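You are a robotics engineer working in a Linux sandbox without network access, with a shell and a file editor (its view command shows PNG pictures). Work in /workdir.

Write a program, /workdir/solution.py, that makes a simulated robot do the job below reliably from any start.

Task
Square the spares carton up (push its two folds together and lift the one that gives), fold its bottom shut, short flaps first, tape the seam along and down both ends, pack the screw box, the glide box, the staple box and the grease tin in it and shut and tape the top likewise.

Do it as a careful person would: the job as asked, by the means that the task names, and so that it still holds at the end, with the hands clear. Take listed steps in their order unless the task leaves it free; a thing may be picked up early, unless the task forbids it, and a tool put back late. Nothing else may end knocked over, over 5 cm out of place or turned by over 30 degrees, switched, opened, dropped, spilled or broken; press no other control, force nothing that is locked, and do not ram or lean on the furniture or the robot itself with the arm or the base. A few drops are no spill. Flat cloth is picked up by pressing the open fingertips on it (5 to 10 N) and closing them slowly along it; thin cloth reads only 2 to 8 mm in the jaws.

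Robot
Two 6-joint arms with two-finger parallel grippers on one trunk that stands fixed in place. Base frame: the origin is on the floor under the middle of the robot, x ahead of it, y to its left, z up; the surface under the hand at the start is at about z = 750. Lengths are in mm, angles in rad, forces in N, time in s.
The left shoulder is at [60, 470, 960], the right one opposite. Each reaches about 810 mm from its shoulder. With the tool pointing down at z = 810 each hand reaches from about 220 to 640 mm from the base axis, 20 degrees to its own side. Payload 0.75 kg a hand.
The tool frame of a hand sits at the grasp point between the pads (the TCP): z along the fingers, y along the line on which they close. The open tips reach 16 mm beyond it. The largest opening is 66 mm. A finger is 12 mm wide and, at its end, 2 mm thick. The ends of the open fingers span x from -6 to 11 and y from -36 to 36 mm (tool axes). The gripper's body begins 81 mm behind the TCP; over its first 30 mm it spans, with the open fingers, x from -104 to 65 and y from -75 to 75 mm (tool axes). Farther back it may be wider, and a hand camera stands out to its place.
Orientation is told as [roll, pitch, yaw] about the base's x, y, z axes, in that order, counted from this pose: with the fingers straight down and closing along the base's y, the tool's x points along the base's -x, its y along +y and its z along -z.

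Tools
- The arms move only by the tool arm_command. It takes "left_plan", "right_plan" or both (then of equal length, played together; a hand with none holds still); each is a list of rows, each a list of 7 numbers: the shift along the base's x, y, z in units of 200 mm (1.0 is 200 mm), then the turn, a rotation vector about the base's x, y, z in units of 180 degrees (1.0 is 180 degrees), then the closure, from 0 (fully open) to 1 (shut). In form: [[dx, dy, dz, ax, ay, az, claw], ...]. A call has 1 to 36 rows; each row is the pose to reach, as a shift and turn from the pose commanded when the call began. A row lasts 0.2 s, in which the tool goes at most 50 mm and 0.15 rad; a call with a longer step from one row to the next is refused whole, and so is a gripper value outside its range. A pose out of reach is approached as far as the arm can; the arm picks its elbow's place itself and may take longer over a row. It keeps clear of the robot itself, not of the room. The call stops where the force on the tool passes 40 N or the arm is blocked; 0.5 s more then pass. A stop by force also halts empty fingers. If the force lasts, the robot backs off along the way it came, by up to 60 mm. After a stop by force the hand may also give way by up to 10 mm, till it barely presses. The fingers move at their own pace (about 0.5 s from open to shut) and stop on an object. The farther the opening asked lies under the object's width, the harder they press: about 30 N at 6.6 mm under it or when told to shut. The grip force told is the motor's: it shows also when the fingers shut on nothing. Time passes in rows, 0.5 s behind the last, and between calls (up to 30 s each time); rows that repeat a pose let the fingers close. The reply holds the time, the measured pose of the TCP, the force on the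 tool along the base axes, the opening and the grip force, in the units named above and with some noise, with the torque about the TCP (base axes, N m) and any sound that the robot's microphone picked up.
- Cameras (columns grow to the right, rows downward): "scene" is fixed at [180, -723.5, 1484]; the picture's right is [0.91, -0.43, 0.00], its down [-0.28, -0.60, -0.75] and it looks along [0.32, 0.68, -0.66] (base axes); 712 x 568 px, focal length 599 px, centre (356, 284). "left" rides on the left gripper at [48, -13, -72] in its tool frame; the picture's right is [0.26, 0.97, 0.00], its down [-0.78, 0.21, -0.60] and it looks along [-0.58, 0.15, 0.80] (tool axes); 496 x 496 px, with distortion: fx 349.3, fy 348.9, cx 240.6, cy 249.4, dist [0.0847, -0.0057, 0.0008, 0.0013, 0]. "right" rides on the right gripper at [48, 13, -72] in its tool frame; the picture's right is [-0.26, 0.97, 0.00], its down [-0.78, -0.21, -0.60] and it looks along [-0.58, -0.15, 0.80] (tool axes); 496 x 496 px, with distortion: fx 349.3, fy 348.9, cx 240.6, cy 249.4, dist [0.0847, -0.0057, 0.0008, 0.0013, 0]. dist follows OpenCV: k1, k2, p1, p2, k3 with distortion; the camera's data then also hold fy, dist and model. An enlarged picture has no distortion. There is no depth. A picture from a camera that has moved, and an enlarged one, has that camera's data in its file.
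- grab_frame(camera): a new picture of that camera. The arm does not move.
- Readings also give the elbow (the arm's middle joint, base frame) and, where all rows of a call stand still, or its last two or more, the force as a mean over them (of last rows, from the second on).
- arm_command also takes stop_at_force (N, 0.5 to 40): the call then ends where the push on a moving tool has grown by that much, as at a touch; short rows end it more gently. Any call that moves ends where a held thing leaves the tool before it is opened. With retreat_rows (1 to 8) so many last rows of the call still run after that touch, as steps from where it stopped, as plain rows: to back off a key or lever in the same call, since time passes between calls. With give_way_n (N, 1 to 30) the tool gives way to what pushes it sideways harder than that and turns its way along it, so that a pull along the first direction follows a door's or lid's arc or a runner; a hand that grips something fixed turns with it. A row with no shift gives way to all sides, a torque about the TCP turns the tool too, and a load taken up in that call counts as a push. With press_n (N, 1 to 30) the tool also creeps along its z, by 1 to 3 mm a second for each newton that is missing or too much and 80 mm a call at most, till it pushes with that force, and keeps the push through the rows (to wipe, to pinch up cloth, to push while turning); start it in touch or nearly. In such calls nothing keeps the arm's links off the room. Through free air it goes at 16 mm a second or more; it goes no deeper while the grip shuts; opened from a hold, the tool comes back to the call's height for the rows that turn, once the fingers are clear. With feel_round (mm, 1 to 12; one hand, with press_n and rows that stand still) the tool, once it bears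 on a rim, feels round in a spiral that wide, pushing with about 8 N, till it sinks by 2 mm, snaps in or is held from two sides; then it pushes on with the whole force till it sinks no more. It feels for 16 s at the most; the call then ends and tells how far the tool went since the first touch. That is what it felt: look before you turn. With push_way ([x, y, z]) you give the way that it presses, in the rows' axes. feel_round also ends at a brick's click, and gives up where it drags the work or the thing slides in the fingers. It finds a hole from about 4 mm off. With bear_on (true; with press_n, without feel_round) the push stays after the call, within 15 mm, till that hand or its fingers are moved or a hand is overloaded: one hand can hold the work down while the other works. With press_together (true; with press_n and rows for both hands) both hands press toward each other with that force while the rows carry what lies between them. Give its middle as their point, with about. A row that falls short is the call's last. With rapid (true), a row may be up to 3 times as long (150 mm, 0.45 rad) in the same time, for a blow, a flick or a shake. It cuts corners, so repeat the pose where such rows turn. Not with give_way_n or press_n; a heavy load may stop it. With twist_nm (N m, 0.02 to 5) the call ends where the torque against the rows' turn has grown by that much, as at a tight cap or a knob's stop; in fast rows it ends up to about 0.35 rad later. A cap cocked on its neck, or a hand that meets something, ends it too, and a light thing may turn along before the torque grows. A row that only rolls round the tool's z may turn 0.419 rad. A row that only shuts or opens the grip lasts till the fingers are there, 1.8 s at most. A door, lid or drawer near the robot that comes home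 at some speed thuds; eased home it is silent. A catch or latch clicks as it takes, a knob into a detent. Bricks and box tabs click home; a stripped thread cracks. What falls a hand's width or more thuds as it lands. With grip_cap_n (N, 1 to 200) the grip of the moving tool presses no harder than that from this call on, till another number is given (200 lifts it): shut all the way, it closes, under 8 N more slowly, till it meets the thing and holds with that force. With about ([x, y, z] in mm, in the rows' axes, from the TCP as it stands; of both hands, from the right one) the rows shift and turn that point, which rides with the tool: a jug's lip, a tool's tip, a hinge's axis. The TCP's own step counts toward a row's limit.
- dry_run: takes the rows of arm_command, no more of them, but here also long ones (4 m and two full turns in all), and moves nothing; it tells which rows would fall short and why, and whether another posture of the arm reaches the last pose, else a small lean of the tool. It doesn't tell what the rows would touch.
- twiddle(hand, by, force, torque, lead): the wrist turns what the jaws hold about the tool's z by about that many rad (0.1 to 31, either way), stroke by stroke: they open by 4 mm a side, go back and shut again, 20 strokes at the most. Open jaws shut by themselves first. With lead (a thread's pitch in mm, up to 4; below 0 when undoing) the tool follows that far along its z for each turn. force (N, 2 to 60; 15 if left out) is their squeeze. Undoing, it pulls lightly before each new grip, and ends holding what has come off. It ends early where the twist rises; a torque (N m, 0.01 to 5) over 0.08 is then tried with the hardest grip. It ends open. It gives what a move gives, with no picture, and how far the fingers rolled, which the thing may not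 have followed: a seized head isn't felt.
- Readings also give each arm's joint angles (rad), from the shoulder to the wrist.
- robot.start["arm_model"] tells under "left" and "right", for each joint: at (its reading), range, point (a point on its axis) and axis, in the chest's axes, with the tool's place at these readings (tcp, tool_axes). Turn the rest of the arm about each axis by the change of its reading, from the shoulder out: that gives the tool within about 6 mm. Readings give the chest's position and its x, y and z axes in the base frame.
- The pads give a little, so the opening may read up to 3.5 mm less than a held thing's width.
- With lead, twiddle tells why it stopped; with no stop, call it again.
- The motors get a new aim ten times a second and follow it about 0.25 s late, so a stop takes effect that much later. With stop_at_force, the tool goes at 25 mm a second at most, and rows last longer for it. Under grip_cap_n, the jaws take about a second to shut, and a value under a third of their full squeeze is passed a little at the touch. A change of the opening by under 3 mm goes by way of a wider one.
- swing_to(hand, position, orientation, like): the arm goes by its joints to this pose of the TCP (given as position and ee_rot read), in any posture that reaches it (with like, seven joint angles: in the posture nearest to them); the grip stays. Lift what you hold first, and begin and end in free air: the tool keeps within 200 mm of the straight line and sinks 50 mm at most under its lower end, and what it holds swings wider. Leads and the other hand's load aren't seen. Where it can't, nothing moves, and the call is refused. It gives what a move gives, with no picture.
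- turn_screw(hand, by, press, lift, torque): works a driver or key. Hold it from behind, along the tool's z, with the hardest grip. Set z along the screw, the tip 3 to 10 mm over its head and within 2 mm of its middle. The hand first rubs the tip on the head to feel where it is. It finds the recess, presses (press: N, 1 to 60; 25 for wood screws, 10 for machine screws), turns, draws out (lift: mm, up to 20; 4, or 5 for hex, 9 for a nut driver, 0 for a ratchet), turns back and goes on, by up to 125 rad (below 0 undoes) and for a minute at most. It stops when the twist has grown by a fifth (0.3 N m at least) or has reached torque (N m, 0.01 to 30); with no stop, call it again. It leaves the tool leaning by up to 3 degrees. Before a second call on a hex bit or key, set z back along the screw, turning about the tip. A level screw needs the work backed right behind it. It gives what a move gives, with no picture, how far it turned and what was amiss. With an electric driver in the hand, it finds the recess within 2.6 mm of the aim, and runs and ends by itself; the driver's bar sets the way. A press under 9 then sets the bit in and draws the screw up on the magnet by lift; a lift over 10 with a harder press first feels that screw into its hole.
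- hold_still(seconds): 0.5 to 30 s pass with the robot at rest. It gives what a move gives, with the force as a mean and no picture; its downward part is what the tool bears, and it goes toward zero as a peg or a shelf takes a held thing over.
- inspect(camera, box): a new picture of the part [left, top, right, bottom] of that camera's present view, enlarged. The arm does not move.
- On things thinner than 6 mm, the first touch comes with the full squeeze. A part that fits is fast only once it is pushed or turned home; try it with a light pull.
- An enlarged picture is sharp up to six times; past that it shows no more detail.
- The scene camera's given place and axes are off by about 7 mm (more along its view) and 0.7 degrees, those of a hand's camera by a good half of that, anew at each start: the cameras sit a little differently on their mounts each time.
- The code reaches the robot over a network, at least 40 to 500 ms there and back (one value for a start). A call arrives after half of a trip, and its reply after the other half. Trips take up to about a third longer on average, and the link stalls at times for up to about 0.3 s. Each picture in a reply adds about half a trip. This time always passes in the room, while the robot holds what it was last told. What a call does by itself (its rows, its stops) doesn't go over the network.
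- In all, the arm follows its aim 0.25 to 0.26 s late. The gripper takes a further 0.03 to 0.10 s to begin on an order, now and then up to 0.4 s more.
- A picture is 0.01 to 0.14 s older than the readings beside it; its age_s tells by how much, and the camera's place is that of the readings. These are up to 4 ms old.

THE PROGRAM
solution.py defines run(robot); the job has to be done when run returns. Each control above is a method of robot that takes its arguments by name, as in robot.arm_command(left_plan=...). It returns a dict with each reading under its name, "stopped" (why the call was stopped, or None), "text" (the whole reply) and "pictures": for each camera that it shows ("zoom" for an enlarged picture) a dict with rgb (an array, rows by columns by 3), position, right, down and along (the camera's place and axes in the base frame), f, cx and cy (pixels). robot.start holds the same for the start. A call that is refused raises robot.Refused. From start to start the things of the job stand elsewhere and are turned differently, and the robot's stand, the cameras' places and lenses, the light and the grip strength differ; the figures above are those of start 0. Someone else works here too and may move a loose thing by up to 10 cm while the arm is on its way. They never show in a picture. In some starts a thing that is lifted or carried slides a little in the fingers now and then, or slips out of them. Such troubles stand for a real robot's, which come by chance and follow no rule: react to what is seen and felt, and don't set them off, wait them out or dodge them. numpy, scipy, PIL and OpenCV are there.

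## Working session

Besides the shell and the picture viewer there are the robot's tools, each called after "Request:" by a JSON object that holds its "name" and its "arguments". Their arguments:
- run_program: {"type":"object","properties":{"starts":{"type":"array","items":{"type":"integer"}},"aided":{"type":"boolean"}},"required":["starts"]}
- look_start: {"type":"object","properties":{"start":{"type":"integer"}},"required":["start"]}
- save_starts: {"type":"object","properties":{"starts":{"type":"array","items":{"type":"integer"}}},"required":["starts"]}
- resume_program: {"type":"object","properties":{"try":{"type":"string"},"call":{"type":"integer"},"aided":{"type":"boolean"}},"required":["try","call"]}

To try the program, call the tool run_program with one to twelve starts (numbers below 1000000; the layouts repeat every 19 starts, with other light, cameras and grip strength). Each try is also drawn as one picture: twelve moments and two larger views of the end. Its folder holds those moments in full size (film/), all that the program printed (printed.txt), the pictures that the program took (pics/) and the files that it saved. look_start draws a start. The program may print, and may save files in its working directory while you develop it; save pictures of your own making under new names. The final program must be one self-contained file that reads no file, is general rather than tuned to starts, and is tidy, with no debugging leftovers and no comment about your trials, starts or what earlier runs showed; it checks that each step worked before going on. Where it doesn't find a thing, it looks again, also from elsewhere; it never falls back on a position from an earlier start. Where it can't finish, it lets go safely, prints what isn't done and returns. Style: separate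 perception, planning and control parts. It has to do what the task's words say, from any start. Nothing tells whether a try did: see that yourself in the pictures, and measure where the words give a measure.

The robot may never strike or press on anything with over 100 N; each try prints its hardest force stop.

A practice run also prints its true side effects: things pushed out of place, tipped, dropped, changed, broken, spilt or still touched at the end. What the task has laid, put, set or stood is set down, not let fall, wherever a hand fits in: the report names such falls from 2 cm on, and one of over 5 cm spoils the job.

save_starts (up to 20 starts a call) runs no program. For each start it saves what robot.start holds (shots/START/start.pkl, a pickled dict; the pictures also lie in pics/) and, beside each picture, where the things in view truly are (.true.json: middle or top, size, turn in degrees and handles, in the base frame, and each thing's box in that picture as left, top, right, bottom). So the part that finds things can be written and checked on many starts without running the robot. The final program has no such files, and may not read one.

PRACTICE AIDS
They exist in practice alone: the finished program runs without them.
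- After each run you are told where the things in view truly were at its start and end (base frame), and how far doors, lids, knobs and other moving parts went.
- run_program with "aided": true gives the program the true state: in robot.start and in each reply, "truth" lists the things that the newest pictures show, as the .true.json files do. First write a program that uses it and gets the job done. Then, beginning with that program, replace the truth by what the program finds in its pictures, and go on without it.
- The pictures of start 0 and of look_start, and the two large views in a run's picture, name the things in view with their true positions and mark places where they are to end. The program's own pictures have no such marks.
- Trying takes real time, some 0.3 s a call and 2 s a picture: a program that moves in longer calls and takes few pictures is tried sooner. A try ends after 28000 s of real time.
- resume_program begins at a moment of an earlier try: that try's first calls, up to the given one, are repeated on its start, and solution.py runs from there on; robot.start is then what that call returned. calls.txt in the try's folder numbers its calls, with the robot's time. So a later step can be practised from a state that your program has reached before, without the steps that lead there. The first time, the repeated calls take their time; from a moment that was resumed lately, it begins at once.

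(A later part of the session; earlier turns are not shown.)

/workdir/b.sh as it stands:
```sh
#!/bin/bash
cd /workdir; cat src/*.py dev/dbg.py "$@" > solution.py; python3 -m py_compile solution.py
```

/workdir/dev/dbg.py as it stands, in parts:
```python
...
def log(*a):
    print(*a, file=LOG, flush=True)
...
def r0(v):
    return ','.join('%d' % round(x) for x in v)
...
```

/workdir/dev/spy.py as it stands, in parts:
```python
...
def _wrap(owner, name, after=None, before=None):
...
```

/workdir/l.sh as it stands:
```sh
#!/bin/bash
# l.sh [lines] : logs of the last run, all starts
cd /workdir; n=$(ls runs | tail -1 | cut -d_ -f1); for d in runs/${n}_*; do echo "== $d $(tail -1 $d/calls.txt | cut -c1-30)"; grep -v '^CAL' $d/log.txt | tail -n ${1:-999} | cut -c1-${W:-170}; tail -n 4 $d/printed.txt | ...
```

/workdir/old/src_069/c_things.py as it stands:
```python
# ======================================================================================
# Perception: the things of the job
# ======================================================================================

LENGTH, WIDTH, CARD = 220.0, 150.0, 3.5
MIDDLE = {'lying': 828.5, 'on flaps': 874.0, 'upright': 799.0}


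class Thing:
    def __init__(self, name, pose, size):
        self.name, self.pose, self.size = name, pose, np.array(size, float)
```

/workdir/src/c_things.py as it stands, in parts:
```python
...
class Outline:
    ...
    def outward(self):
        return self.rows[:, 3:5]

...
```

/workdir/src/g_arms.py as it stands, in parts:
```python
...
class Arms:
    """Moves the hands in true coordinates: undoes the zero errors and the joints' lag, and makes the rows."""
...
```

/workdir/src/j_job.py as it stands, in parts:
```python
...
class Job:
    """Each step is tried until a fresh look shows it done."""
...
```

View /workdir/runs/082_start49/film.png

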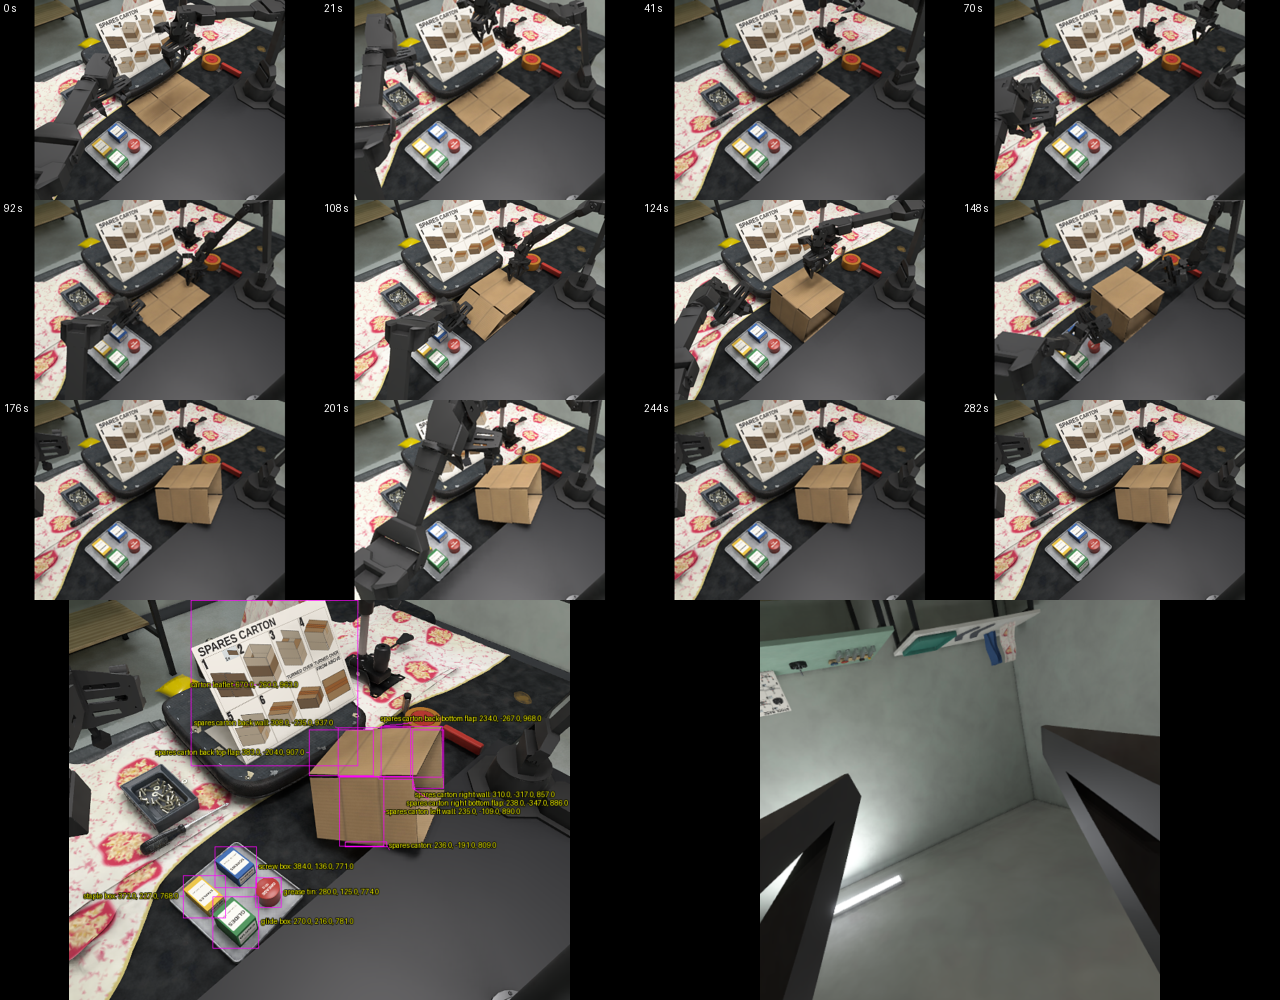

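```bash
cd /workdir && cat an/calls.py | head -40; sed -n 62,84p runs/082_start49/calls.txt | cut -c1-200; ./py an/calls.py 082_start49 63 82 334,-112,750,-90 | cut -c1-230; ls runs/082_start49/film runs/082_start49/pics | head -80
```

```text
from lib import *
run,a,b=sys.argv[1],int(sys.argv[2]),int(sys.argv[3])
R=records(run); C=Calibration(pickle.load(open(glob.glob(f'/workdir/runs/{run}*/start.pkl')[0],'rb')))
F=Pose() if len(sys.argv)<5 else level(*map(float,sys.argv[4].split(',')))
tip=vec(3,0,16)
r0=lambda v:','.join('%d'%round(x) for x in v)
for i,(name,k,r,sent,err) in enumerate(R,1):
    if a<=i<=b and 'left_joint angles' in r:
        C.assume(err); s='%d %s t=%.0f n=%d'%(i,name[:5],r['t'],len(k.get('left_plan',k.get('right_plan',[]))))
        for h in SIDES:
            P=C.hand(h,joint_angles(r,h)); f=np.array(r.get(h+'_mean force',r[h+'_ft_force']))
            nxt=R[i][3][h] if i<len(R) else sent[h]
            lag=(read_pose(r,h)@tip-Pose(*nxt)@tip)@F.R
            s+=' | %s e=%s F=%s o=%.1f g=%.0f'%(r0(F.inv()@(P@tip)),r0(lag),r0(f@F.R),r[h+'_opening'],r[h+'_finger_force'])
        print(s, r['stopped'] or '')
62 130.8 s grab_frame
63 131.0 s grab_frame
64 136.6 s arm_command
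65 138.3 s swing_to
66 140.0 s swing_to
67 147.5 s arm_command
68 148.5 s arm_command
69 149.5 s arm_command
70 150.4 s arm_command
71 152.4 s arm_command
72 159.9 s arm_command
73 162.0 s arm_command
74 164.6 s arm_command
75 165.8 s arm_command
76 165.9 s grab_frame
77 172.9 s arm_command
78 174.6 s swing_to
79 176.3 s swing_to
80 181.6 s arm_command
81 181.7 s grab_frame
82 181.9 s grab_frame
83 186.9 s arm_command
84 187.0 s grab_frame
64 arm_c t=137 n=18 | -343,115,537 e=4,5,-10 F=4,6,6 o=65.8 g=0 | 122,115,534 e=-1,5,-11 F=-3,8,6 o=66.1 g=0 
65 swing t=138 n=0 | -365,94,692 e=3,4,-5 F=2,2,5 o=65.8 g=0 | 122,115,535 e=-1,5,-11 F=-3,6,4 o=66.1 g=0 
66 swing t=140 n=0 | -365,94,692 e=3,3,-6 F=0,2,2 o=65.8 g=0 | 127,81,698 e=-2,4,-10 F=4,-4,-5 o=66.1 g=0 
67 arm_c t=148 n=33 | -158,-11,140 e=-1,0,-4 F=2,2,6 o=65.8 g=0 | 157,-11,141 e=1,-1,-4 F=1,-1,4 o=66.1 g=0 
68 arm_c t=148 n=2 | -137,-10,99 e=-6,-2,-8 F=-6,-3,5 o=65.8 g=0 | 137,-11,102 e=2,-1,-3 F=1,-3,5 o=66.1 g=0 
69 arm_c t=150 n=2 | -127,-10,101 e=-5,-2,-7 F=-7,-3,4 o=65.8 g=0 | 126,-11,102 e=2,-2,-4 F=1,-4,1 o=66.1 g=0 
70 arm_c t=150 n=1 | -124,-11,103 e=-7,-3,-21 F=-2,0,-8 o=65.8 g=0 | 124,-12,104 e=3,-4,-8 F=1,-5,-9 o=66.1 g=0 
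71 arm_c t=152 n=7 | -117,-10,105 e=-21,19,-17 F=-17,-1,2 o=65.5 g=0 | 119,-9,105 e=19,14,-4 F=14,-4,4 o=66.1 g=0 
72 arm_c t=160 n=33 | -89,-20,177 e=-5,-2,-25 F=-1,5,-7 o=65.6 g=0 | 130,68,183 e=31,13,-4 F=16,-9,7 o=65.7 g=0 
73 arm_c t=162 n=7 | -85,-27,141 e=-1,-10,-2 F=-14,-6,10 o=65.8 g=1 | 131,73,148 e=31,22,7 F=15,6,15 o=66.0 g=0 
74 arm_c t=165 n=10 | -114,-24,133 e=-1,-2,-17 F=7,6,-6 o=65.8 g=0 | 151,75,132 e=0,-3,-5 F=1,-9,2 o=66.0 g=0 
75 arm_c t=166 n=2 | -131,-33,186 e=2,-2,-14 F=7,7,-6 o=65.8 g=0 | 169,81,183 e=-1,-5,-15 F=-1,1,-6 o=66.0 g=0 
77 arm_c t=173 n=31 | -359,85,704 e=10,11,-16 F=2,2,-3 o=65.8 g=0 | 139,86,702 e=-3,9,-7 F=-3,7,3 o=66.0 g=0 
78 swing t=175 n=0 | -348,119,528 e=3,2,-4 F=3,2,4 o=65.8 g=0 | 139,87,702 e=-3,8,-8 F=-3,7,3 o=66.0 g=0 
79 swing t=176 n=0 | -347,119,527 e=3,2,-5 F=3,2,4 o=65.8 g=0 | 113,115,540 e=0,1,-4 F=0,2,2 o=66.0 g=0 
80 arm_c t=182 n=23 | -144,-74,382 e=1,2,-7 F=-14,-7,-11 o=65.8 g=0 | 224,43,390 e=1,1,-5 F=1,-6,-5 o=66.0 g=0 
runs/082_start49/film:
00_0s.png
01_21s.png
02_41s.png
03_70s.png
04_92s.png
05_108s.png
06_124s.png
07_148s.png
08_176s.png
09_201s.png
10_244s.png
11_282s.png

runs/082_start49/pics:
000_left.json
000_left.png
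000_right.json
000_right.png
000_scene.json
000_scene.png
005_left.json
005_left.png
006_right.json
006_right.png
008_left.json
008_left.png
009_right.json
009_right.png
012_left.json
012_left.png
013_right.json
013_right.png
016_left.json
016_left.png
017_right.json
017_right.png
019_left.json
019_left.png
020_right.json
020_right.png
023_left.json
023_left.png
024_right.json
024_right.png
027_left.json
027_left.png
028_right.json
028_right.png
031_left.json
031_left.png
032_right.json
032_right.png
035_left.json
035_left.png
038_right.json
038_right.png
041_left.json
041_left.png
042_right.json
042_right.png
044_left.json
044_left.png
045_right.json
045_right.png
067_scene.json
067_scene.png
075_scene.json
075_scene.png
078_left.json
078_left.png
079_right.json
079_right.png
095_scene.json
095_scene.png
101_left.json
101_left.png
102_right.json
102_right.png
105_left.json
```

View /workdir/runs/082_start49/v03_carry.jpg

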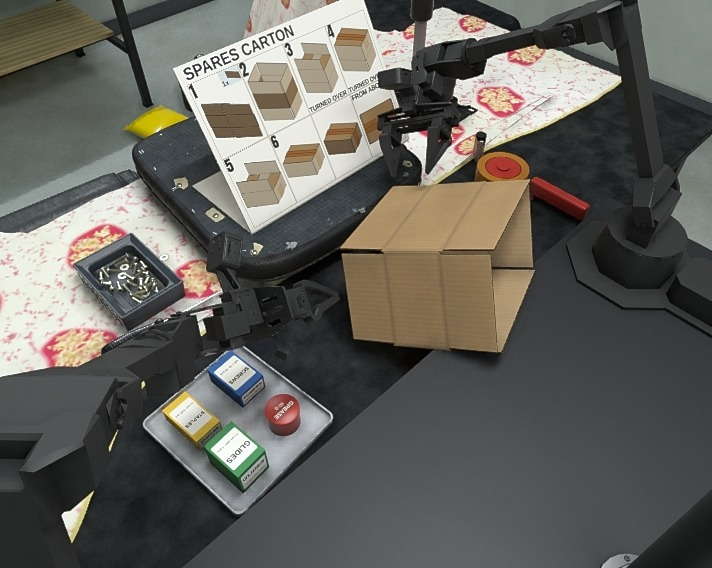

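```bash
cd /workdir && cat dev/spy.py; cat dev/dbg.py; cat res.py; cat /tmp/w1.py /tmp/w.py; cat an/truth.py
```

```text
import traceback, time as _time
def _st(s):
    return '%s [%s] m=%.2f d=%.1f' % (s.name, r0(s.state), s.match, s.doubt) + (' %s%s' % ('L' if s.lying else 'S', 'c' if s.lower_shut else 'o') if isinstance(s, Carton) else '')
def _true(s):
    T = {t['name'].replace('spares carton ', ''): t for t in Ear.last.get('truth', [])} if hasattr(Ear, 'last') else {}
    T = {**TRUTH, **T}
    try:
        if isinstance(s, Carton):
            l, r = (vec(*T[n]['centre']) for n in ('left wall', 'right wall'))
            return ' | true %s yaw %.0f' % (r0((l + r) / 2), bearing(r - l)) + ' ' + ' '.join('%s%.0f' % (''.join(w[0] for w in n.split()), t['now']) for n, t in T.items() if 'now' in t and abs(t['now']) > 2.5 and ('flap' in n or n == 'left wall'))
        if isinstance(s, Item):
            t = T[s.name]; return ' | true %s yaw %.0f' % (r0(t['centre']), t['yaw'] + 90 * (t['size'][1] > t['size'][0]))
        if isinstance(s, Gun):
            g = T['red tape gun']; return ' | true %s yaw %.1f' % (r0((level(*g['centre'], g['yaw']) @ Pose((141.5, -50.5, 0)) @ Gun.ROLL)), g['yaw'])
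    except KeyError: pass
    return ''
def _wrap(owner, name, after=None, before=None):
    get, put = ((lambda: owner[name]), (lambda f: owner.__setitem__(name, f))) if isinstance(owner, dict) else ((lambda: getattr(owner, name)), (lambda f: setattr(owner, name, f)))
    f = get()
    def g(*a, **k):
        if before: before(*a, **k)
        out = f(*a, **k)
        if after: after(out, *a, **k)
        return out
    put(g)
G = globals()
def _now(): return 't=%.0f c=%d' % (Ear.A.last['t'], Ear.calls)
SNAP = True
def _snap(tag):
    if SNAP: last = Ear.last; scene(tag); Ear.last = last
_wrap(G, 'recognise', lambda out, g, p: log('    see', _st(out) + _true(out) if out else 'NOTHING ' + _st(g[0]), _now()))
_wrap(G, 'discover', lambda out, g, p: log('    disc', _st(out) + _true(out) if out else 'NOTHING ' + g.name))
_wrap(Eyes, 'confirm', lambda out, *a: log('    conf', _st(out) + _true(out), _now()))
_wrap(Eyes, 'hold_on_gun', lambda out, *a: log('    hold', r1(out.p), r1(np.degrees(rotvec((out @ GUN_HOLD.inv()).R))), _now()))
_wrap(Eyes, 'survey', lambda out, e, *a: log('    survey doubt %.1f' % e.arms.calibration.doubt, _now()))
_wrap(G, 'tape_cover', lambda out, *a: log('    cover', np.round(out, 2).tolist()))
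for _n in ('lift_fold', 'overbend', 'carry', 'slide', 'splay_long_flaps', 'fold_short_flaps', 'fold_long_flaps', 'take_gun', 'lay_strip', 'put_gun', 'set_down'):
    _wrap(G, _n, lambda out, *a, _n=_n, **k: (log('   ', _n, 'done', '' if out is None else r1(out), r1(list(a[1].floor.values())) if _n == 'lift_fold' else '', _now()), _snap(_n)))
def _attempt(self, name, work, is_done, _f=Job.attempt):
    def work2(count):
        log('==', name, count, _now())
        try: work(count)
        except self.troubles as e:
            log('   TROUBLE', repr(e)[:150], _now(), '@', ' < '.join('%s:%d' % (f.name, f.lineno) for f in traceback.extract_tb(e.__traceback__)[::-1] if f.name not in ('g', 'work2', '_take_reply', 'call'))[:150]); note(self.arms, '    '); _snap('trouble'); raise
    return _f(self, name, work2, is_done)
Job.attempt = _attempt
def run(robot):
    job = Job(Ear(robot)); Ear.A = job.arms; Ear.job = job
    try:
        if 'main' not in G and 'STEPS' in G: steps = job.steps()[:STEPS]; job.steps = lambda: list(steps)
        main(job) if 'main' in G else job.run()
    except Exception:
        log(traceback.format_exc()[-1500:])
    log('END', _now())
_wrap(G, 'short_flap_angle', lambda out, c, side, p: log('    short', side, out))
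WATCH = {}
import sys as _sys
def _watch(out, arms, *a, **k):
    f = _sys._getframe(); names = []
    while f: names.append(f.f_code.co_name); f = f.f_back
    hit = next((n for n in names if n in WATCH and n != 'parts'), None)
    if hit and 'travel' not in names:
        K = Ear.job.carton.pose; s = '      %s' % _now()
        for h in SIDES:
            s += ' | %s e=%s F=%s o=%.0f' % (r0(K.inv() @ (arms.pose(h) @ vec(3, 0, 16))), r0((arms.pose(h).p - arms.command(h).p) @ K.R), r0(force(arms, h) @ K.R), arms.opening(h))
        if WATCH[hit]:
            _snap('w_' + hit); s += ' || ' + ' '.join('%s%.0f(%s)' % (''.join(w[0] for w in n.split()), t['now'], r0(K.inv() @ vec(*t['centre']))) for n, t in TRUTH.items() if n in WATCH.get('parts', ()))
        log(s)
_wrap(Arms, 'move', _watch)
def _pack(o):
    if isinstance(o, (Shape, Pose, Bench, SimpleNamespace, Calibration)): return ('@', type(o).__name__, _pack(vars(o)))
    if isinstance(o, dict): return {k: _pack(v) for k, v in o.items()}
    if isinstance(o, (list, tuple)): return type(o)(_pack(v) for v in o)
    return o
def _unpack(o):
    if isinstance(o, tuple) and len(o) == 3 and isinstance(o[0], str) and o[0] == '@':
        x = G[o[1]].__new__(G[o[1]]); vars(x).update(_unpack(o[2])); return x
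    if isinstance(o, dict): return {k: _unpack(v) for k, v in o.items()}
    if isinstance(o, (list, tuple)): return type(o)(_unpack(v) for v in o)
    return o
def _save(job, name, *a):
    st = {'step': name, 'job': _pack({k: v for k, v in vars(job).items() if k not in ('arms', 'eyes', 'troubles', 'steps')}),
          'arms': _pack({k: v for k, v in vars(job.arms).items() if k != 'robot' and k != 'last'}), 'last': {k: v for k, v in job.arms.last.items() if k not in ('pictures', 'truth')}, 'truth': dict(TRUTH)}
    pickle.dump(st, open('state_%d.pkl' % Ear.calls, 'wb'))
_wrap(Job, 'attempt', before=_save)
def resume(job, blob, call):
    import base64, zlib
    st = pickle.loads(zlib.decompress(base64.b85decode(blob))); Ear.calls = call
    vars(job).update(_unpack(st['job'])); vars(job.arms).update(_unpack(st['arms'])); job.arms.last = st['last']; TRUTH.update(st['truth'])
    steps = job.steps(); steps = steps[[s[0] for s in steps].index(st['step']):]
    steps = steps[:G.get('STEPS', 99)]; job.steps = lambda: list(steps)
    job.arms.astray = set(getattr(job.arms, 'astray', ()))
    job.run()
Job.TRIES = 3
def true_gun(G0):
    from scipy.optimize import least_squares
    g = TRUTH['red tape gun']
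    def make(x): return Pose(G0.p + x[:3], spin(x[3:] / 100) @ G0.R)
    def res(x):
        T = make(x); yaw = math.radians(g['yaw'])
        return np.r_[T @ vec(-141.5, 50.5, 0) - g['centre'], T @ vec(-234.5, 33, 0) - g['handles'][0], math.degrees(math.acos(T.R[2, 2])) - g['tilt'],
                     57 * (T.R[1, 0] * math.cos(yaw) - T.R[0, 0] * math.sin(yaw)), x[3:] * .03]
    return make(least_squares(res, np.zeros(6)).x)
def _tlog(out, S, point, hand):
    if not G.get('TLOG'): return
    if TLOG > 1: Ear.E.grab_frame(camera='left'); Ear.E.grab_frame(camera='right')
    _snap('tape'); l, r = (vec(*TRUTH[n]['centre']) for n in ('left wall', 'right wall')); K = level(*(l + r) / 2, bearing(r - l))
    B = hand @ S.hold.inv(); T = K.inv() @ true_gun(B); top = vec(0, 0, 51.5); z = T.R[:, 2]; want = S.bearing(*point) @ S.hold.inv()
    pickle.dump((Ear.calls, point, _pack(S.box), _pack(S.hold), _pack(K), _pack(T), _pack(hand)), open('tlog.pkl', 'ab'))
    log('     want', r0(S.box.inv() @ want.p - top), 'read', r0(S.box.inv() @ B.p - top), 'TRUE', r0(T.p - top), 'lean %.0f y%.0f t%.0f' % (math.degrees(math.atan2(-T.R[0, 0], -T.R[2, 0])), math.degrees(math.asin(z[0])), math.degrees(math.asin(z[2]))),
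        'slip', r0(np.degrees(rotvec(B.R.T @ K.R @ T.R))), 'box', r0(S.box.inv() @ K.p), '%.1f' % (K.yaw - S.box.yaw), 'L', r0(force(Ear.A, 'left') @ K.R))
_wrap(Strip, 'steer', _tlog)
import pickle
LOG = open('log.txt', 'w')
def log(*a):
    print(*a, file=LOG, flush=True)
def r1(v):
    return np.round(np.asarray(v, float), 1).tolist()
def r0(v):
    return ','.join('%d' % round(x) for x in v)
def force(A, s): return np.array(A.last.get(s + '_mean force', A.last[s + '_ft_force']))
def note(A, tag, sides=SIDES):
    s = '%s t=%.0f' % (tag, A.last['t'])
    for h in sides:
        m, c = A.pose(h), A.command(h)
        s += ' | %s p=%s e=%s a=%.1f F=%s o=%.1f' % (h[0], r0(m.p), r0(m.p - c.p), np.degrees(m.gap(c)[1]), r0(force(A, h)), A.opening(h))
    log(s)
TRUTH = {}
class Ear:
    A = None; calls = 0
    def __init__(self, robot):
        self.r = robot; self.start = dict(robot.start); self.Refused = robot.Refused; Ear.E = self
        Ear.take(robot.start)
        if 'START' in globals(): self.start = pickle.loads(__import__('zlib').decompress(__import__('base64').b85decode(START)))
        pickle.dump(self.start, open('start.pkl', 'wb'))
    @staticmethod
    def take(r): TRUTH.update({t['name'].replace('spares carton ', ''): t for t in r.get('truth', [])})
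    def __getattr__(self, name):
        f = getattr(self.r, name)
        def call(**k):
            out = Ear.last = f(**k); Ear.take(out); Ear.calls += 1
            rec = {a: b for a, b in out.items() if a != 'text'}
            if 'pictures' in rec: rec['pictures'] = {n: {**p, 'rgb': cv2.imencode('.png', p['rgb'])[1]} for n, p in rec['pictures'].items()}
            with open('rec.pkl', 'ab') as fh:
                pickle.dump((name, k, rec, {s: (c.p, c.R) for s, c in Ear.A.sent.items()}, Ear.A.calibration.errors), fh)
            for l in out['text'].split('\n'):
                if l.startswith('heard'): log('      ~', '%.1f' % out['t'], l)
            if out.get('stopped'): log('      ! stopped', '%.1f' % out['t'], str(out['stopped'])[:120])
            for key in out:
                if 'out of reach' in key: log('      ! ', key, str(out[key])[:100])
            return out
        return call
def scene(tag=''):
    scene.n = getattr(scene, 'n', 0) + 1
    cv2.imwrite('v%02d_%s.jpg' % (scene.n, tag), Ear.E.grab_frame(camera='scene')['pictures']['scene']['rgb'][:, :, ::-1], [1, 92])
# res.py run call : writes /tmp/r.py which resumes the job at that saved state
import sys,pickle,zlib,base64,glob
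d=glob.glob(f'/workdir/runs/{sys.argv[1]}*')[0]; c=int(sys.argv[2])
enc=lambda b: repr(base64.b85encode(zlib.compress(b)))
st=pickle.load(open(d+'/start.pkl','rb')); st['pictures']={k:{a:b for a,b in v.items() if a!='rgb'} for k,v in st['pictures'].items()}
open('/tmp/r.py','w').write(f"START = {enc(pickle.dumps(st))}\ndef main(job): resume(job, {enc(open(f'{d}/state_{c}.pkl','rb').read())}, {c})\n")
print(d, pickle.load(open(f'{d}/state_{c}.pkl','rb'))['step'])
STEPS=1
WATCH={'slide':1,'parts':('left wall','right wall')}
TLOG=0
from lib import *
run,a,b=sys.argv[1],int(sys.argv[2]),int(sys.argv[3]); F=level(*map(float,sys.argv[4].split(',')))
r0=lambda v:','.join('%d'%round(x) for x in v)
for i,(name,k,r,sent,err) in enumerate(records(run),1):
    if a<=i<=b and r.get('truth') and r.get('pictures'):
        print(i,list(r['pictures']),' '.join('%s%s(%s)'%(''.join(w[0] for w in t['name'].split()[2:]),'%.0f'%t['now'] if 'now' in t else '',r0(F.inv()@vec(*t['centre']))) for t in r['truth'] if t['name'].startswith('spares carton') and 'centre' in t))
```

```bash
cd /workdir && cat src/c_things.py
```

```text
# ======================================================================================
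# Perception: the shapes of the things, as convex parts of one colour each
# ======================================================================================

LENGTH, WIDTH, CARD = 220.0, 150.0, 3.5
ITEMS = {'glide box': ('green', (70, 52, 55)), 'screw box': ('blue', (75, 50, 35)),
         'staple box': ('yellow', (80, 45, 28)), 'grease tin': ('red', (52, 52, 40))}


def block(size, middle=(0, 0, 0)):
    return np.array([(x, y, z) for x in (-0.5, 0.5) for y in (-0.5, 0.5) for z in (-0.5, 0.5)]) * size + middle


def drum(radius, height, middle=(0, 0, 0)):
    return np.array([(radius * cos(a), radius * sin(a), z) for a in range(0, 360, 15) for z in (-height / 2, height / 2)]) + middle


class Shape:
    """A thing's state holds x, y, the height of what it rests on, its yaw, and what else may change about it.

    Spread tells how far each of these may be from what was guessed, and turns how it may stand if it has been moved.
    Match is the share of its outline that was seen; it counts as found from the first mark on, and surely so from the second."""

    spread, turns, marks = vec(30, 30, 1.5, 15), range(-40, 41, 10), (0.55, 0.75)
    match = doubt = 0.0

    def __init__(self, *state):
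        self.state = vec(*state)

    def like(self, state):
        other = copy.copy(self)
        other.state = np.array(state, float)
        return other

    def moved(self, pose):
        return self.like([*pose.p[:2], self.state[2], pose.yaw, *self.state[4:]])

    def variants(self):
        """What else it may look like in its place."""
        return []

    @property
    def pose(self):
        return level(*self.state[:2], self.state[2] + self.size[2] / 2, self.state[3])


class Item(Shape):
    marks = (0.42, 0.6)

    def __init__(self, name, x, y, floor, yaw=0):
        super().__init__(x, y, floor, yaw)
        self.name, self.round = name, name == 'grease tin'
        self.colour, self.size = ITEMS[name][0], vec(*ITEMS[name][1])
        self.turns = [0] if self.round else range(-90, 90, 15)

    def parts(self):
        return [(self.colour, self.pose @ (drum(self.size[0] / 2, self.size[2]) if self.round else block(self.size)))]


class Carton(Shape):
    """The carton, with x along its seam toward the right hand. Where it lies, its upper flaps are those near the robot.

    Its state goes on with the angle between its walls, and those by which the left, right, far and near upper flaps
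    are folded in. The lower flaps are all open or all shut."""

    name, colour = 'carton', 'card'

    def __init__(self, x, y, yaw, lying, lower_shut, corner=90, flaps=(0, 0, 0, 0)):
        super().__init__(x, y, TABLE, yaw, corner, *flaps)
        self.lying, self.lower_shut = lying, lower_shut

    @property
    def corner(self):
        return self.state[4]

    @property
    def flaps(self):
        return self.state[5:]

    @property
    def spread(self):
        flat = self.corner < 10
        return vec(30, 30, 0.3 if flat else 1, 15, 1 if flat or self.lower_shut else 6, *[0.3 if flat else 1 if flap > 80 else 8 for flap in self.flaps])

    @property
    def size(self):
        return vec(LENGTH + 2 * CARD, WIDTH + 2 * CARD, WIDTH * sin(self.corner) + 2 * CARD if self.lying else 99.5 if self.lower_shut else 250)

    @property
    def top(self):
        return max(part[:, 2].max() for _, part in self.parts())

    def with_flaps(self, *flaps):
        return self.like([*self.state[:5], *flaps])

    def variants(self):
        far, near = self.flaps[2:]
        pairs = [] if self.lying else [pair for angle in (-18, 3, 25, 47) for pair in ((angle, near), (far, angle))]
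        return [self.with_flaps(*self.flaps[:2], *pair) for pair in pairs]

    def opened(self, corner):
        """The lying carton with its walls at this angle, and the lowest one where it is."""
        middle = self.pose @ vec(WIDTH / 2 * (cos(corner) - cos(self.corner)), 0, 0)
        return Carton(*middle[:2], self.state[3], True, False, corner)

    def rolled(self):
        """The carton after its near side has been rolled to the top."""
        if self.lying:
            return Carton(*self.state[[0, 1, 3]], False, self.lower_shut, self.corner)
        return Carton(*self.state[[0, 1, 3]], True, self.flaps.min() > 70)

    def parts(self):
        pose, side = self.pose @ Pose(R=turn(X, 90 * self.lying)), vec(cos(self.corner), sin(self.corner), 0)
        walls = [(-LENGTH / 2 * X, side), (LENGTH / 2 * X, -side), (WIDTH / 2 * side, X), (-WIDTH / 2 * side, -X)]
        parts = []
        for (middle, along), flap, (width, hinge, length) in zip(walls, self.flaps, [(WIDTH, 44.5, 75)] * 2 + [(LENGTH, 48, 77)] * 2):
            wall = pose @ level(*middle, bearing(along)) @ Pose((0, CARD / 2, 0))
            parts.append(wall @ block((width, CARD, 2 * hinge)))
            for up, angle in ((1, flap), (-1, 90 * self.lower_shut)):
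                parts.append(wall @ Pose((0, 0, up * hinge), turn(X, up * angle)) @ block((width - 3, CARD, length), (0, 0, up * length / 2)))
        return [('card', part) for part in parts]


class Gun(Shape):
    """The tape gun on its side; its place is that of its roll. Its own frame lies in the roller, with x toward the nose."""

    name, colour = 'tape gun', 'orange'
    ROLL = vec(-105.5, 60, 0)
    PARTS = [('orange', drum(54.6, 49, ROLL)), ('red', block((132, 21.3, 30), (-230.5, 33, -0.5)))]
    size = vec(110, 110, 58)

    @property
    def frame(self):
        return self.pose @ Pose(-self.ROLL)

    def parts(self):
        return [(colour, self.frame @ part) for colour, part in self.PARTS]


class HeldGun(Gun):
    """The gun in a hand; its state is the shift and the turn (in degrees) by which it differs from the hold it should have."""

    spread, marks = vec(6, 1.5, 4, 3, 4, 2), (0.35, 0.6)

    def __init__(self, hand, hold):
        super().__init__(*np.zeros(6))
        self.hand, self.usual = hand, hold

    @property
    def hold(self):
        return Pose(self.usual.p + self.state[:3], spin(np.radians(self.state[3:])) @ self.usual.R)

    @property
    def frame(self):
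        return self.hand @ self.hold.inv()


# ======================================================================================
# Perception: fitting a shape's outline to the pictures
# ======================================================================================

class Outline:
    """Points on a shape's outline where a picture can show it, with the outward direction there."""

    def __init__(self, parts, picture, spacing=6.0):
        self.picture = picture
        covered, first, rows = np.zeros(picture.clear.shape, np.float32), 0, [np.zeros((0, 6))]
        for number, (_, corners) in enumerate(parts):
            pixels = picture.project(corners)
            if np.abs(pixels).max() < 3e3:
                fill(covered, pixels)
                ring = cv2.convexHull(pixels.astype(np.float32), returnPoints=False)[:, 0]
                lengths = np.linalg.norm(pixels[np.roll(ring, -1)] - pixels[ring], axis=1)
                run = np.arange(spacing / 2, lengths.sum(), spacing)
                edge = np.searchsorted(np.cumsum(lengths), run)
                a, b, share = ring[edge], np.roll(ring, -1)[edge], 1 - (np.cumsum(lengths)[edge] - run) / lengths[edge]
                depths = (corners - picture.eye.p) @ picture.eye.R[:, 2]
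                share = share * depths[a] / (share * depths[a] + (1 - share) * depths[b])
                rows.append(np.c_[a + first, b + first, share, unit(pixels[b] - pixels[a])[:, ::-1] * (1, -1), np.full(len(a), number)])
            first += len(corners)
        self.rows = np.concatenate(rows)
        pixels = picture.project(self.points(parts))
        self.rows = self.rows[(sample(covered, pixels + 2.5 * self.outward) < 0.3) & (sample(picture.clear, pixels) > 0.5)]
        self.colours = np.array([colour for colour, _ in parts])[self.rows[:, 5].astype(int)]

    @property
    def outward(self):
        return self.rows[:, 3:5]

    def points(self, parts):
        corners = np.concatenate([part for _, part in parts])
        a, b = corners[self.rows[:, 0].astype(int)], corners[self.rows[:, 1].astype(int)]
        return a + (b - a) * self.rows[:, 2:3]

    def across(self, parts):
        """Where the points lie along their outward directions."""
        return np.sum(self.picture.project(self.points(parts), nearest=10) * self.outward, 1)

    def paint(self, pixels, kind=0):
        values = np.zeros(pixels.shape[:-1], np.float32)
        for colour in set(self.colours):
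            values[self.colours == colour] = sample(self.picture.paint(colour)[kind], pixels[self.colours == colour])
        return values

    def edges(self, parts, reach):
        """How far outside each point its colour ends, in pixels, and how plainly."""
        steps, rows = np.arange(-reach - 4, reach + 5), np.arange(len(self.rows))
        pixels = self.picture.project(self.points(parts))[:, None] + steps[:, None] * self.outward[:, None]
        sure, amount, clear = self.paint(pixels), self.paint(pixels, 1), sample(self.picture.clear, pixels)
        drop = (np.maximum(sure[:, 1:-7], sure[:, 2:-6]) + sure[:, 3:-5]) / 2 - (sure[:, 6:-2] + sure[:, 7:-1] + sure[:, 8:]) / 3
        drop *= clear[:, 7:-1] * clear[:, 2:-6]
        best = np.argmax(drop - 0.3 * np.abs(steps[4:-4]) / reach, axis=1)
        near = best[:, None] + np.arange(1, 7)
        fall = np.maximum(amount[rows[:, None], near] - amount[rows[:, None], near + 1], 0) ** 2 + 1e-6
        return np.sum(fall * (steps[near] + 0.5), 1) / fall.sum(1), np.clip(2 * drop[rows, best] - 0.4, 0, 1)


def refine(guess, pictures, reaches=(14, 10, 6, 4, 3, 3)):
    """The shape whose outline lies on the edges in the pictures."""
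    shape, spread = guess, guess.spread
    unity = np.eye(len(spread))
    for reach in reaches:
        parts = shape.parts()
        outlines = [outline for outline in (Outline(parts, picture) for picture in pictures) if len(outline.rows) > 3]
        if not outlines:
            return guess
        gaps, plain = np.concatenate([outline.edges(parts, reach) for outline in outlines], axis=1)
        places = [np.concatenate([outline.across(moved) for outline in outlines])
                  for moved in [parts] + [shape.like(shape.state + 0.01 * spread * e).parts() for e in unity]]
        slope = (np.column_stack(places[1:]) - places[0][:, None]) / 0.01
        step, sureness = robust_step(slope, gaps, plain, 0.7 * reach, unity, (shape.state - guess.state) / spread)
        shape = shape.like(shape.state + step * spread)
    shape.match = np.sum(plain * (np.abs(gaps - slope @ step) < 2.2)) / (len(plain) + 3)
    shape.doubt = np.linalg.norm((np.sqrt(np.diag(np.linalg.inv(sureness))) * spread)[:2])
    return shape


def search(guess, pictures, turns, reach=36):
    """The shape, shifted and turned, that has most of its colour inside its outline and least outside."""
    shifts = np.array([(x, y, 0) for x in range(-reach, reach + 1, 6) for y in range(-reach, reach + 1, 6)])
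    best = (-np.inf, guess)
    for yaw in turns:
        shape = guess.like(guess.state + yaw * np.eye(len(guess.state))[3])
        parts, total, count = shape.parts(), 0, 10
        for outline in (Outline(parts, picture, 12.0) for picture in pictures):
            pixels = outline.picture.project(outline.points(parts)[:, None] + shifts)
            inner, outer = (outline.paint(pixels + k * outline.outward[:, None]) for k in (-3.0, 5.0))
            clear = sample(outline.picture.clear, pixels)
            total, count = total + np.sum(clear * (inner - outer), 0), count + clear.sum(0)
        score = total / count - 2e-4 * np.linalg.norm(shifts, axis=1)
        if score.max() > best[0]:
            best = (score.max(), shape.moved(shape.pose + shifts[score.argmax()]))
    return best[1]


def best_of(shapes):
    found = [shape for shape in shapes if shape.match > shape.marks[0] and shape.doubt < 4]
    return max(found, key=lambda shape: shape.match, default=None)


def recognise(guesses, pictures):
    """The guess that the pictures bear out best: near its place, or else as far off as it may have been moved, or changed."""
    fits = [refine(search(guess, pictures, (0,) if len(guess.turns) == 1 else (0, -6, 6)), pictures) for guess in guesses]
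    if max(fit.match for fit in fits) < guesses[0].marks[1]:
        fits += [refine(search(guess, pictures, guess.turns, 120), pictures) for guess in guesses]
    for _ in range(2):
        best = max(fits, key=lambda fit: fit.match)
        fits += [fit for fit in (refine(variant, pictures) for variant in best.variants()) if fit.match > best.match + 0.07]
    return best_of(fits)


def discover(shape, pictures):
    """The shape at the best of the places, within reach, round which the pictures show most of its colour."""
    grid = np.stack([*np.meshgrid(np.arange(180, 640, 5.0), np.arange(-750, 650, 5.0)), np.full((280, 92), shape.pose.p[2] + shape.size[2] / 2)], -1)
    total, seen = np.zeros(grid.shape[:2], np.float32), 0.3
    for picture in pictures:
        pixels = picture.project(grid)
        total, seen = total + sample(picture.paint(shape.colour)[0] * picture.clear, pixels), seen + sample(picture.clear, pixels)
    share = cv2.GaussianBlur(total / seen, (0, 0), shape.size[0] / 15)
    peaks = (share == cv2.dilate(share, np.ones((9, 9), np.uint8))) & (share > 0.08)
    places = grid[peaks][np.argsort(-share[peaks])][:4]
    return best_of(refine(search(shape.moved(level(*place, shape.state[3])), pictures, shape.turns), pictures) for place in places)


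def short_flap_angle(carton, side, pictures):
    """The angle at which the pictures show the free edge of this short flap most plainly."""
    angles, plain = np.arange(-10, 125, 2), 0
    edges = [[(END[side] * (LENGTH / 2 - 75 * sin(angle)), w, 46 + 75 * cos(angle)) for w in range(-60, 71, 5)] for angle in angles]
    for picture in pictures:
        grey = cv2.GaussianBlur(np.log(picture.rgb.mean(2, dtype=np.float32) + 10), (0, 0), 2)
        slope = np.hypot(*np.gradient(grey)) * picture.clear
        plain = plain + np.sqrt(sample(slope, picture.project(carton.pose @ edges))).mean(1) / len(pictures)
    return angles[plain.argmax()] if plain.max() > 0.14 else 0


def tape_cover(carton, pictures):
    """How much of the seam, on both its sides, and of the upper part of each end wall is less blue than the card beside it."""
    faces = [(Z, [(a, 0, 51.5) for a in range(-100, 101, 10)])]
    faces += [(end * X, [(end * (LENGTH / 2 + CARD), 0, z) for z in range(14, 39, 4)]) for end in (-1, 1)]
    cover = np.zeros(len(faces))
    for picture in pictures:
        rgb = cv2.GaussianBlur(picture.rgb.astype(np.float32), (0, 0), 1)
        blueness = np.where(picture.clear > 0, rgb[:, :, 2] / (rgb[:, :, 0] + 1), 0)
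        for i, (outward, line) in enumerate(faces):
            if unit(carton.pose.inv() @ picture.eye.p - np.mean(line, 0)) @ outward > 0.12:
                tape, card = (sample(blueness, picture.project(carton.pose @ (line + w * np.array([[Y], [-Y]])))) for w in (7, 52))
                cover[i] = max(cover[i], np.mean((0 < tape) & (tape < 0.87 * card.mean(0))))
    return cover
```

```bash
cd /workdir && python3 res.py 082_start49 63 && cat > /tmp/w1.py <<'E'
STEPS=1
Job.TRIES=1
WATCH={'carry':1,'parts':('left wall','right wall','spares carton','back wall')}
_tog=Arms.together
def _t(self,pairs,**o):
    if len(pairs)>12:
        for i in range(0,len(pairs),3): _tog(self,pairs[i:i+3],**o)
    else: _tog(self,pairs,**o)
Arms.together=_t
_wrap(G,'carry',before=lambda a,h,w: log('slants',[math.degrees(math.atan2(c.outward[1],c.outward[2])) for c in w.clasps], r0(w.goal.p), w.goal.yaw))
E
./b.sh dev/spy.py /tmp/r.py /tmp/w1.py && echo built
```

```text
/workdir/runs/082_start49 stand it bottom up
built
```

Request:
{"name": "resume_program", "arguments": {"try": "082_start49", "call": 63, "aided": true}}

```text
start 49: the program ran to its end; ended at 147 s after 6 calls; force stops 0; side effects: none; picture: runs/083_start49/film.png
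truly, at the start (base frame, mm): spares carton middle [370.0, -106.0, 752.0], turned -92.0 degrees; screw box middle [384.0, 136.0, 771.0], turned 96.0 degrees; spares carton inside top [328.0, -105.0, 828.0], turned -92.0 degrees; glide box middle [270.0, 216.0, 781.0], turned 96.0 degrees; staple box middle [372.0, 227.0, 768.0], turned 96.0 degrees; grease tin middle [280.0, 125.0, 774.0], turned 96.0 degrees; picking tray middle [327.0, 176.0, 757.0], turned 96.0 degrees; spares carton front bottom flap middle [284.0, -104.0, 752.0], turned to 0.0 degrees (shut 90.0, open 0.0); spares carton left bottom flap middle [289.0, -69.0, 758.0], turned to 0.0 degrees (shut 90.0, open 0.0); spares carton back bottom flap middle [280.0, -253.0, 761.0], turned to 0.0 degrees (shut 90.0, open 0.0); spares carton left wall middle [371.0, -71.0, 758.0], turned to 2.0 degrees (shut 90.0, open 0.0); spares carton back wall middle [366.0, -256.0, 761.0], turned to 178.0 degrees (shut 90.0, open 0.0); spares carton left top flap middle [454.0, -73.0, 758.0], turned to 0.0 degrees (shut 90.0, open 0.0); spares carton front top flap middle [457.0, -109.0, 752.0], turned to 0.0 degrees (shut 90.0, open 0.0); spares carton back top flap middle [452.0, -258.0, 761.0], turned to 0.0 degrees (shut 90.0, open 0.0); cross-head screwdriver middle [566.0, 150.0, 764.0], turned -95.0 degrees
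truly, at the end (base frame, mm): spares carton middle [333.0, -99.0, 752.0], turned -91.0 degrees; screw box middle [384.0, 136.0, 771.0], turned 96.0 degrees; glide box middle [270.0, 216.0, 781.0], turned 96.0 degrees; staple box middle [372.0, 227.0, 768.0], turned 96.0 degrees; grease tin middle [280.0, 125.0, 774.0], turned 96.0 degrees; spares carton left wall middle [334.0, -3.0, 827.0], turned to 78.0 degrees (shut 90.0, open 0.0); spares carton right wall middle [332.0, -226.0, 827.0], turned to 78.0 degrees (shut 90.0, open 0.0); spares carton right bottom flap middle [249.0, -225.0, 826.0], turned to -0.0 degrees (shut 90.0, open 0.0); spares carton left bottom flap middle [252.0, -2.0, 827.0], turned to 0.0 degrees (shut 90.0, open 0.0); spares carton left top flap middle [417.0, -4.0, 827.0], turned to 0.0 degrees (shut 90.0, open 0.0); spares carton right top flap middle [414.0, -227.0, 826.0], turned to -0.0 degrees (shut 90.0, open 0.0); spares carton back wall middle [333.0, -130.0, 902.0], turned to 102.0 degrees (shut 90.0, open 0.0); spares carton back bottom flap middle [247.0, -129.0, 902.0], turned to 0.0 degrees (shut 90.0, open 0.0); spares carton back top flap middle [419.0, -131.0, 902.0], turned to 0.0 degrees (shut 90.0, open 0.0); picking tray middle [327.0, 176.0, 757.0], turned 96.0 degrees; spares carton front bottom flap middle [247.0, -98.0, 752.0], turned to 0.2 degrees (shut 90.0, open 0.0)
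truly, parts that move: spares carton front bottom flap turns from 90 (shut) to 0 (open) degrees: 0 at the start, 0 to 0.2 on the way, 0.2 at the end; spares carton left bottom flap turns from 90 (shut) to 0 (open) degrees: 0 at the start, 0 to 0 on the way, 0 at the end; spares carton back bottom flap turns from 90 (shut) to 0 (open) degrees: 0 at the start, 0 to 0 on the way, 0 at the end; spares carton left wall turns from 90 (shut) to 0 (open) degrees: 2 at the start, 2 to 135 on the way, 78 at the end; spares carton back wall turns from 90 (shut) to 0 (open) degrees: 178 at the start, 45 to 178 on the way, 102 at the end; spares carton left top flap turns from 90 (shut) to 0 (open) degrees: 0 at the start, 0 to 0 on the way, 0 at the end; spares carton front top flap turns from 90 (shut) to 0 (open) degrees: 0 at the start, 0 to 0.1 on the way, 0.1 at the end; spares carton back top flap turns from 90 (shut) to 0 (open) degrees: 0 at the start, 0 to 0 on the way, 0 at the end
```

```bash
cd /workdir && W=260 ./l.sh 40; ls runs/083*/v*
```

```text
== runs/083_start49 69 146.7 s grab_frame
== stand it bottom up 0 t=131 c=63
slants [-45.0, -65.0] 334,-140,875 -70.0
    ~~~~^^^^^^^
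  File "solution.py", line 1623, in roll
    carry(self.arms, height, way)
    ~~~~~^^^^^^^^^^^^^^^^^^^^^^^^
  File "solution.py", line 1772, in g
    out = f(*a, **k)
  File "solution.py", line 1772, in g
    out = f(*a, **k)
  File "solution.py", line 1318, in carry
    arms.together([way.hands(start, 18)])
    ~~~~~~~~~~~~~^^^^^^^^^^^^^^^^^^^^^^^^
  File "solution.py", line 1872, in _t
    else: _tog(self,pairs,**o)
          ~~~~^^^^^^^^^^^^^^^^
  File "solution.py", line 1148, in together
    self.move(*zip(*pairs), **options)
    ~~~~~~~~~^^^^^^^^^^^^^^^^^^^^^^^^^
  File "solution.py", line 1773, in g
    if after: after(out, *a, **k)
              ~~~~~^^^^^^^^^^^^^^
  File "solution.py", line 1817, in _watch
    _snap('w_' + hit); s += ' || ' + ' '.join('%s%.0f(%s)' % (''.join(w[0] for w in n.split()), t['now'], r0(K.inv() @ vec(*t['centre']))) for n, t in TRUTH.items() if n in WATCH.get('parts', ()))
                                     ~~~~~~~~^^^^^^^^^^^^^^^^^^^^^^^^^^^^^^^^^^^^^^^^^^^^^^^^^^^^^^^^^^^^^^^^^^^^^^^^^^^^^^^^^^^^^^^^^^^^^^^^^^^^^^^^^^^^^^^^^^^^^^^^^^^^^^^^^^^^^^^^^^^^^^^^^^^^^^^
  File "solution.py", line 1817, in <genexpr>
    _snap('w_' + hit); s += ' || ' + ' '.join('%s%.0f(%s)' % (''.join(w[0] for w in n.split()), t['now'], r0(K.inv() @ vec(*t['centre']))) for n, t in TRUTH.items() if n in WATCH.get('parts', ()))
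                                                                                                ~^^^^^^^
KeyError: 'now'

END t=147 c=69
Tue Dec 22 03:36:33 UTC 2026
runs/083_start49/v01_w_carry.jpg
```

```bash
cd /workdir && sed -i "s/t\['now'\], r0(K.inv() @ vec(\*t\['centre'\]))) for n, t in TRUTH.items() if n in WATCH/t.get('now', 0), r0(K.inv() @ vec(*t['centre']))) for n, t in TRUTH.items() if n in WATCH/" dev/spy.py && ./b.sh dev/spy.py /tmp/r.py /tmp/w1.py && echo built
```

```text
built
```

Request:
{"name": "resume_program", "arguments": {"try": "082_start49", "call": 63, "aided": true}}

```text
start 49: the program ran to its end; ended at 234 s after 55 calls; force stops 0; side effects: carton is still touched; carton front bottom is still touched; picture: runs/084_start49/film.png
truly, at the start (base frame, mm): spares carton middle [370.0, -106.0, 752.0], turned -92.0 degrees; screw box middle [384.0, 136.0, 771.0], turned 96.0 degrees; spares carton inside top [328.0, -105.0, 828.0], turned -92.0 degrees; glide box middle [270.0, 216.0, 781.0], turned 96.0 degrees; staple box middle [372.0, 227.0, 768.0], turned 96.0 degrees; grease tin middle [280.0, 125.0, 774.0], turned 96.0 degrees; picking tray middle [327.0, 176.0, 757.0], turned 96.0 degrees; spares carton front bottom flap middle [284.0, -104.0, 752.0], turned to 0.0 degrees (shut 90.0, open 0.0); spares carton left bottom flap middle [289.0, -69.0, 758.0], turned to 0.0 degrees (shut 90.0, open 0.0); spares carton back bottom flap middle [280.0, -253.0, 761.0], turned to 0.0 degrees (shut 90.0, open 0.0); spares carton left wall middle [371.0, -71.0, 758.0], turned to 2.0 degrees (shut 90.0, open 0.0); spares carton back wall middle [366.0, -256.0, 761.0], turned to 178.0 degrees (shut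 90.0, open 0.0); spares carton left top flap middle [454.0, -73.0, 758.0], turned to 0.0 degrees (shut 90.0, open 0.0); spares carton front top flap middle [457.0, -109.0, 752.0], turned to 0.0 degrees (shut 90.0, open 0.0); spares carton back top flap middle [452.0, -258.0, 761.0], turned to 0.0 degrees (shut 90.0, open 0.0); cross-head screwdriver middle [566.0, 150.0, 764.0], turned -95.0 degrees
truly, at the end (base frame, mm): spares carton middle [239.0, -189.0, 808.0], turned -68.0 degrees; screw box middle [384.0, 136.0, 771.0], turned 96.0 degrees; glide box middle [270.0, 216.0, 781.0], turned 96.0 degrees; staple box middle [372.0, 227.0, 768.0], turned 96.0 degrees; grease tin middle [280.0, 125.0, 774.0], turned 96.0 degrees; spares carton back wall middle [311.0, -234.0, 936.0], turned to 108.7 degrees (shut 90.0, open 0.0); spares carton back bottom flap middle [238.0, -268.0, 966.0], turned to 0.0 degrees (shut 90.0, open 0.0); spares carton back top flap middle [385.0, -200.0, 908.0], turned to -1.1 degrees (shut 90.0, open 0.0); carton leaflet middle [670.0, -260.0, 963.0], turned -90.0 degrees; spares carton right wall middle [316.0, -314.0, 855.0], turned to 71.3 degrees (shut 90.0, open 0.0); spares carton right bottom flap middle [246.0, -347.0, 883.0], turned to -0.0 degrees (shut 90.0, open 0.0); spares carton left wall middle [234.0, -109.0, 890.0], turned to 71.3 degrees (shut 90.0, open 0.0)
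truly, parts that move: spares carton front bottom flap turns from 90 (shut) to 0 (open) degrees: 0 at the start, 0 to 0.5 on the way, 0.5 at the end; spares carton left bottom flap turns from 90 (shut) to 0 (open) degrees: 0 at the start, 0 to 0 on the way, 0 at the end; spares carton back bottom flap turns from 90 (shut) to 0 (open) degrees: 0 at the start, 0 to 0 on the way, 0 at the end; spares carton left wall turns from 90 (shut) to 0 (open) degrees: 2 at the start, 2 to 92.9 on the way, 71.3 at the end; spares carton back wall turns from 90 (shut) to 0 (open) degrees: 178 at the start, 87.1 to 178 on the way, 108.7 at the end; spares carton left top flap turns from 90 (shut) to 0 (open) degrees: 0 at the start, 0 to 1.5 on the way, 1.3 at the end; spares carton front top flap turns from 90 (shut) to 0 (open) degrees: 0 at the start, 0 to 9 on the way, 2 at the end; spares carton back top flap turns from 90 (shut) to 0 (open) degrees: 0 at the start, -4.9 to 0 on the way, -1.1 at the end
Trouble on try 1 to stand it bottom up: the carton was not found
Not done: stand it bottom up
```

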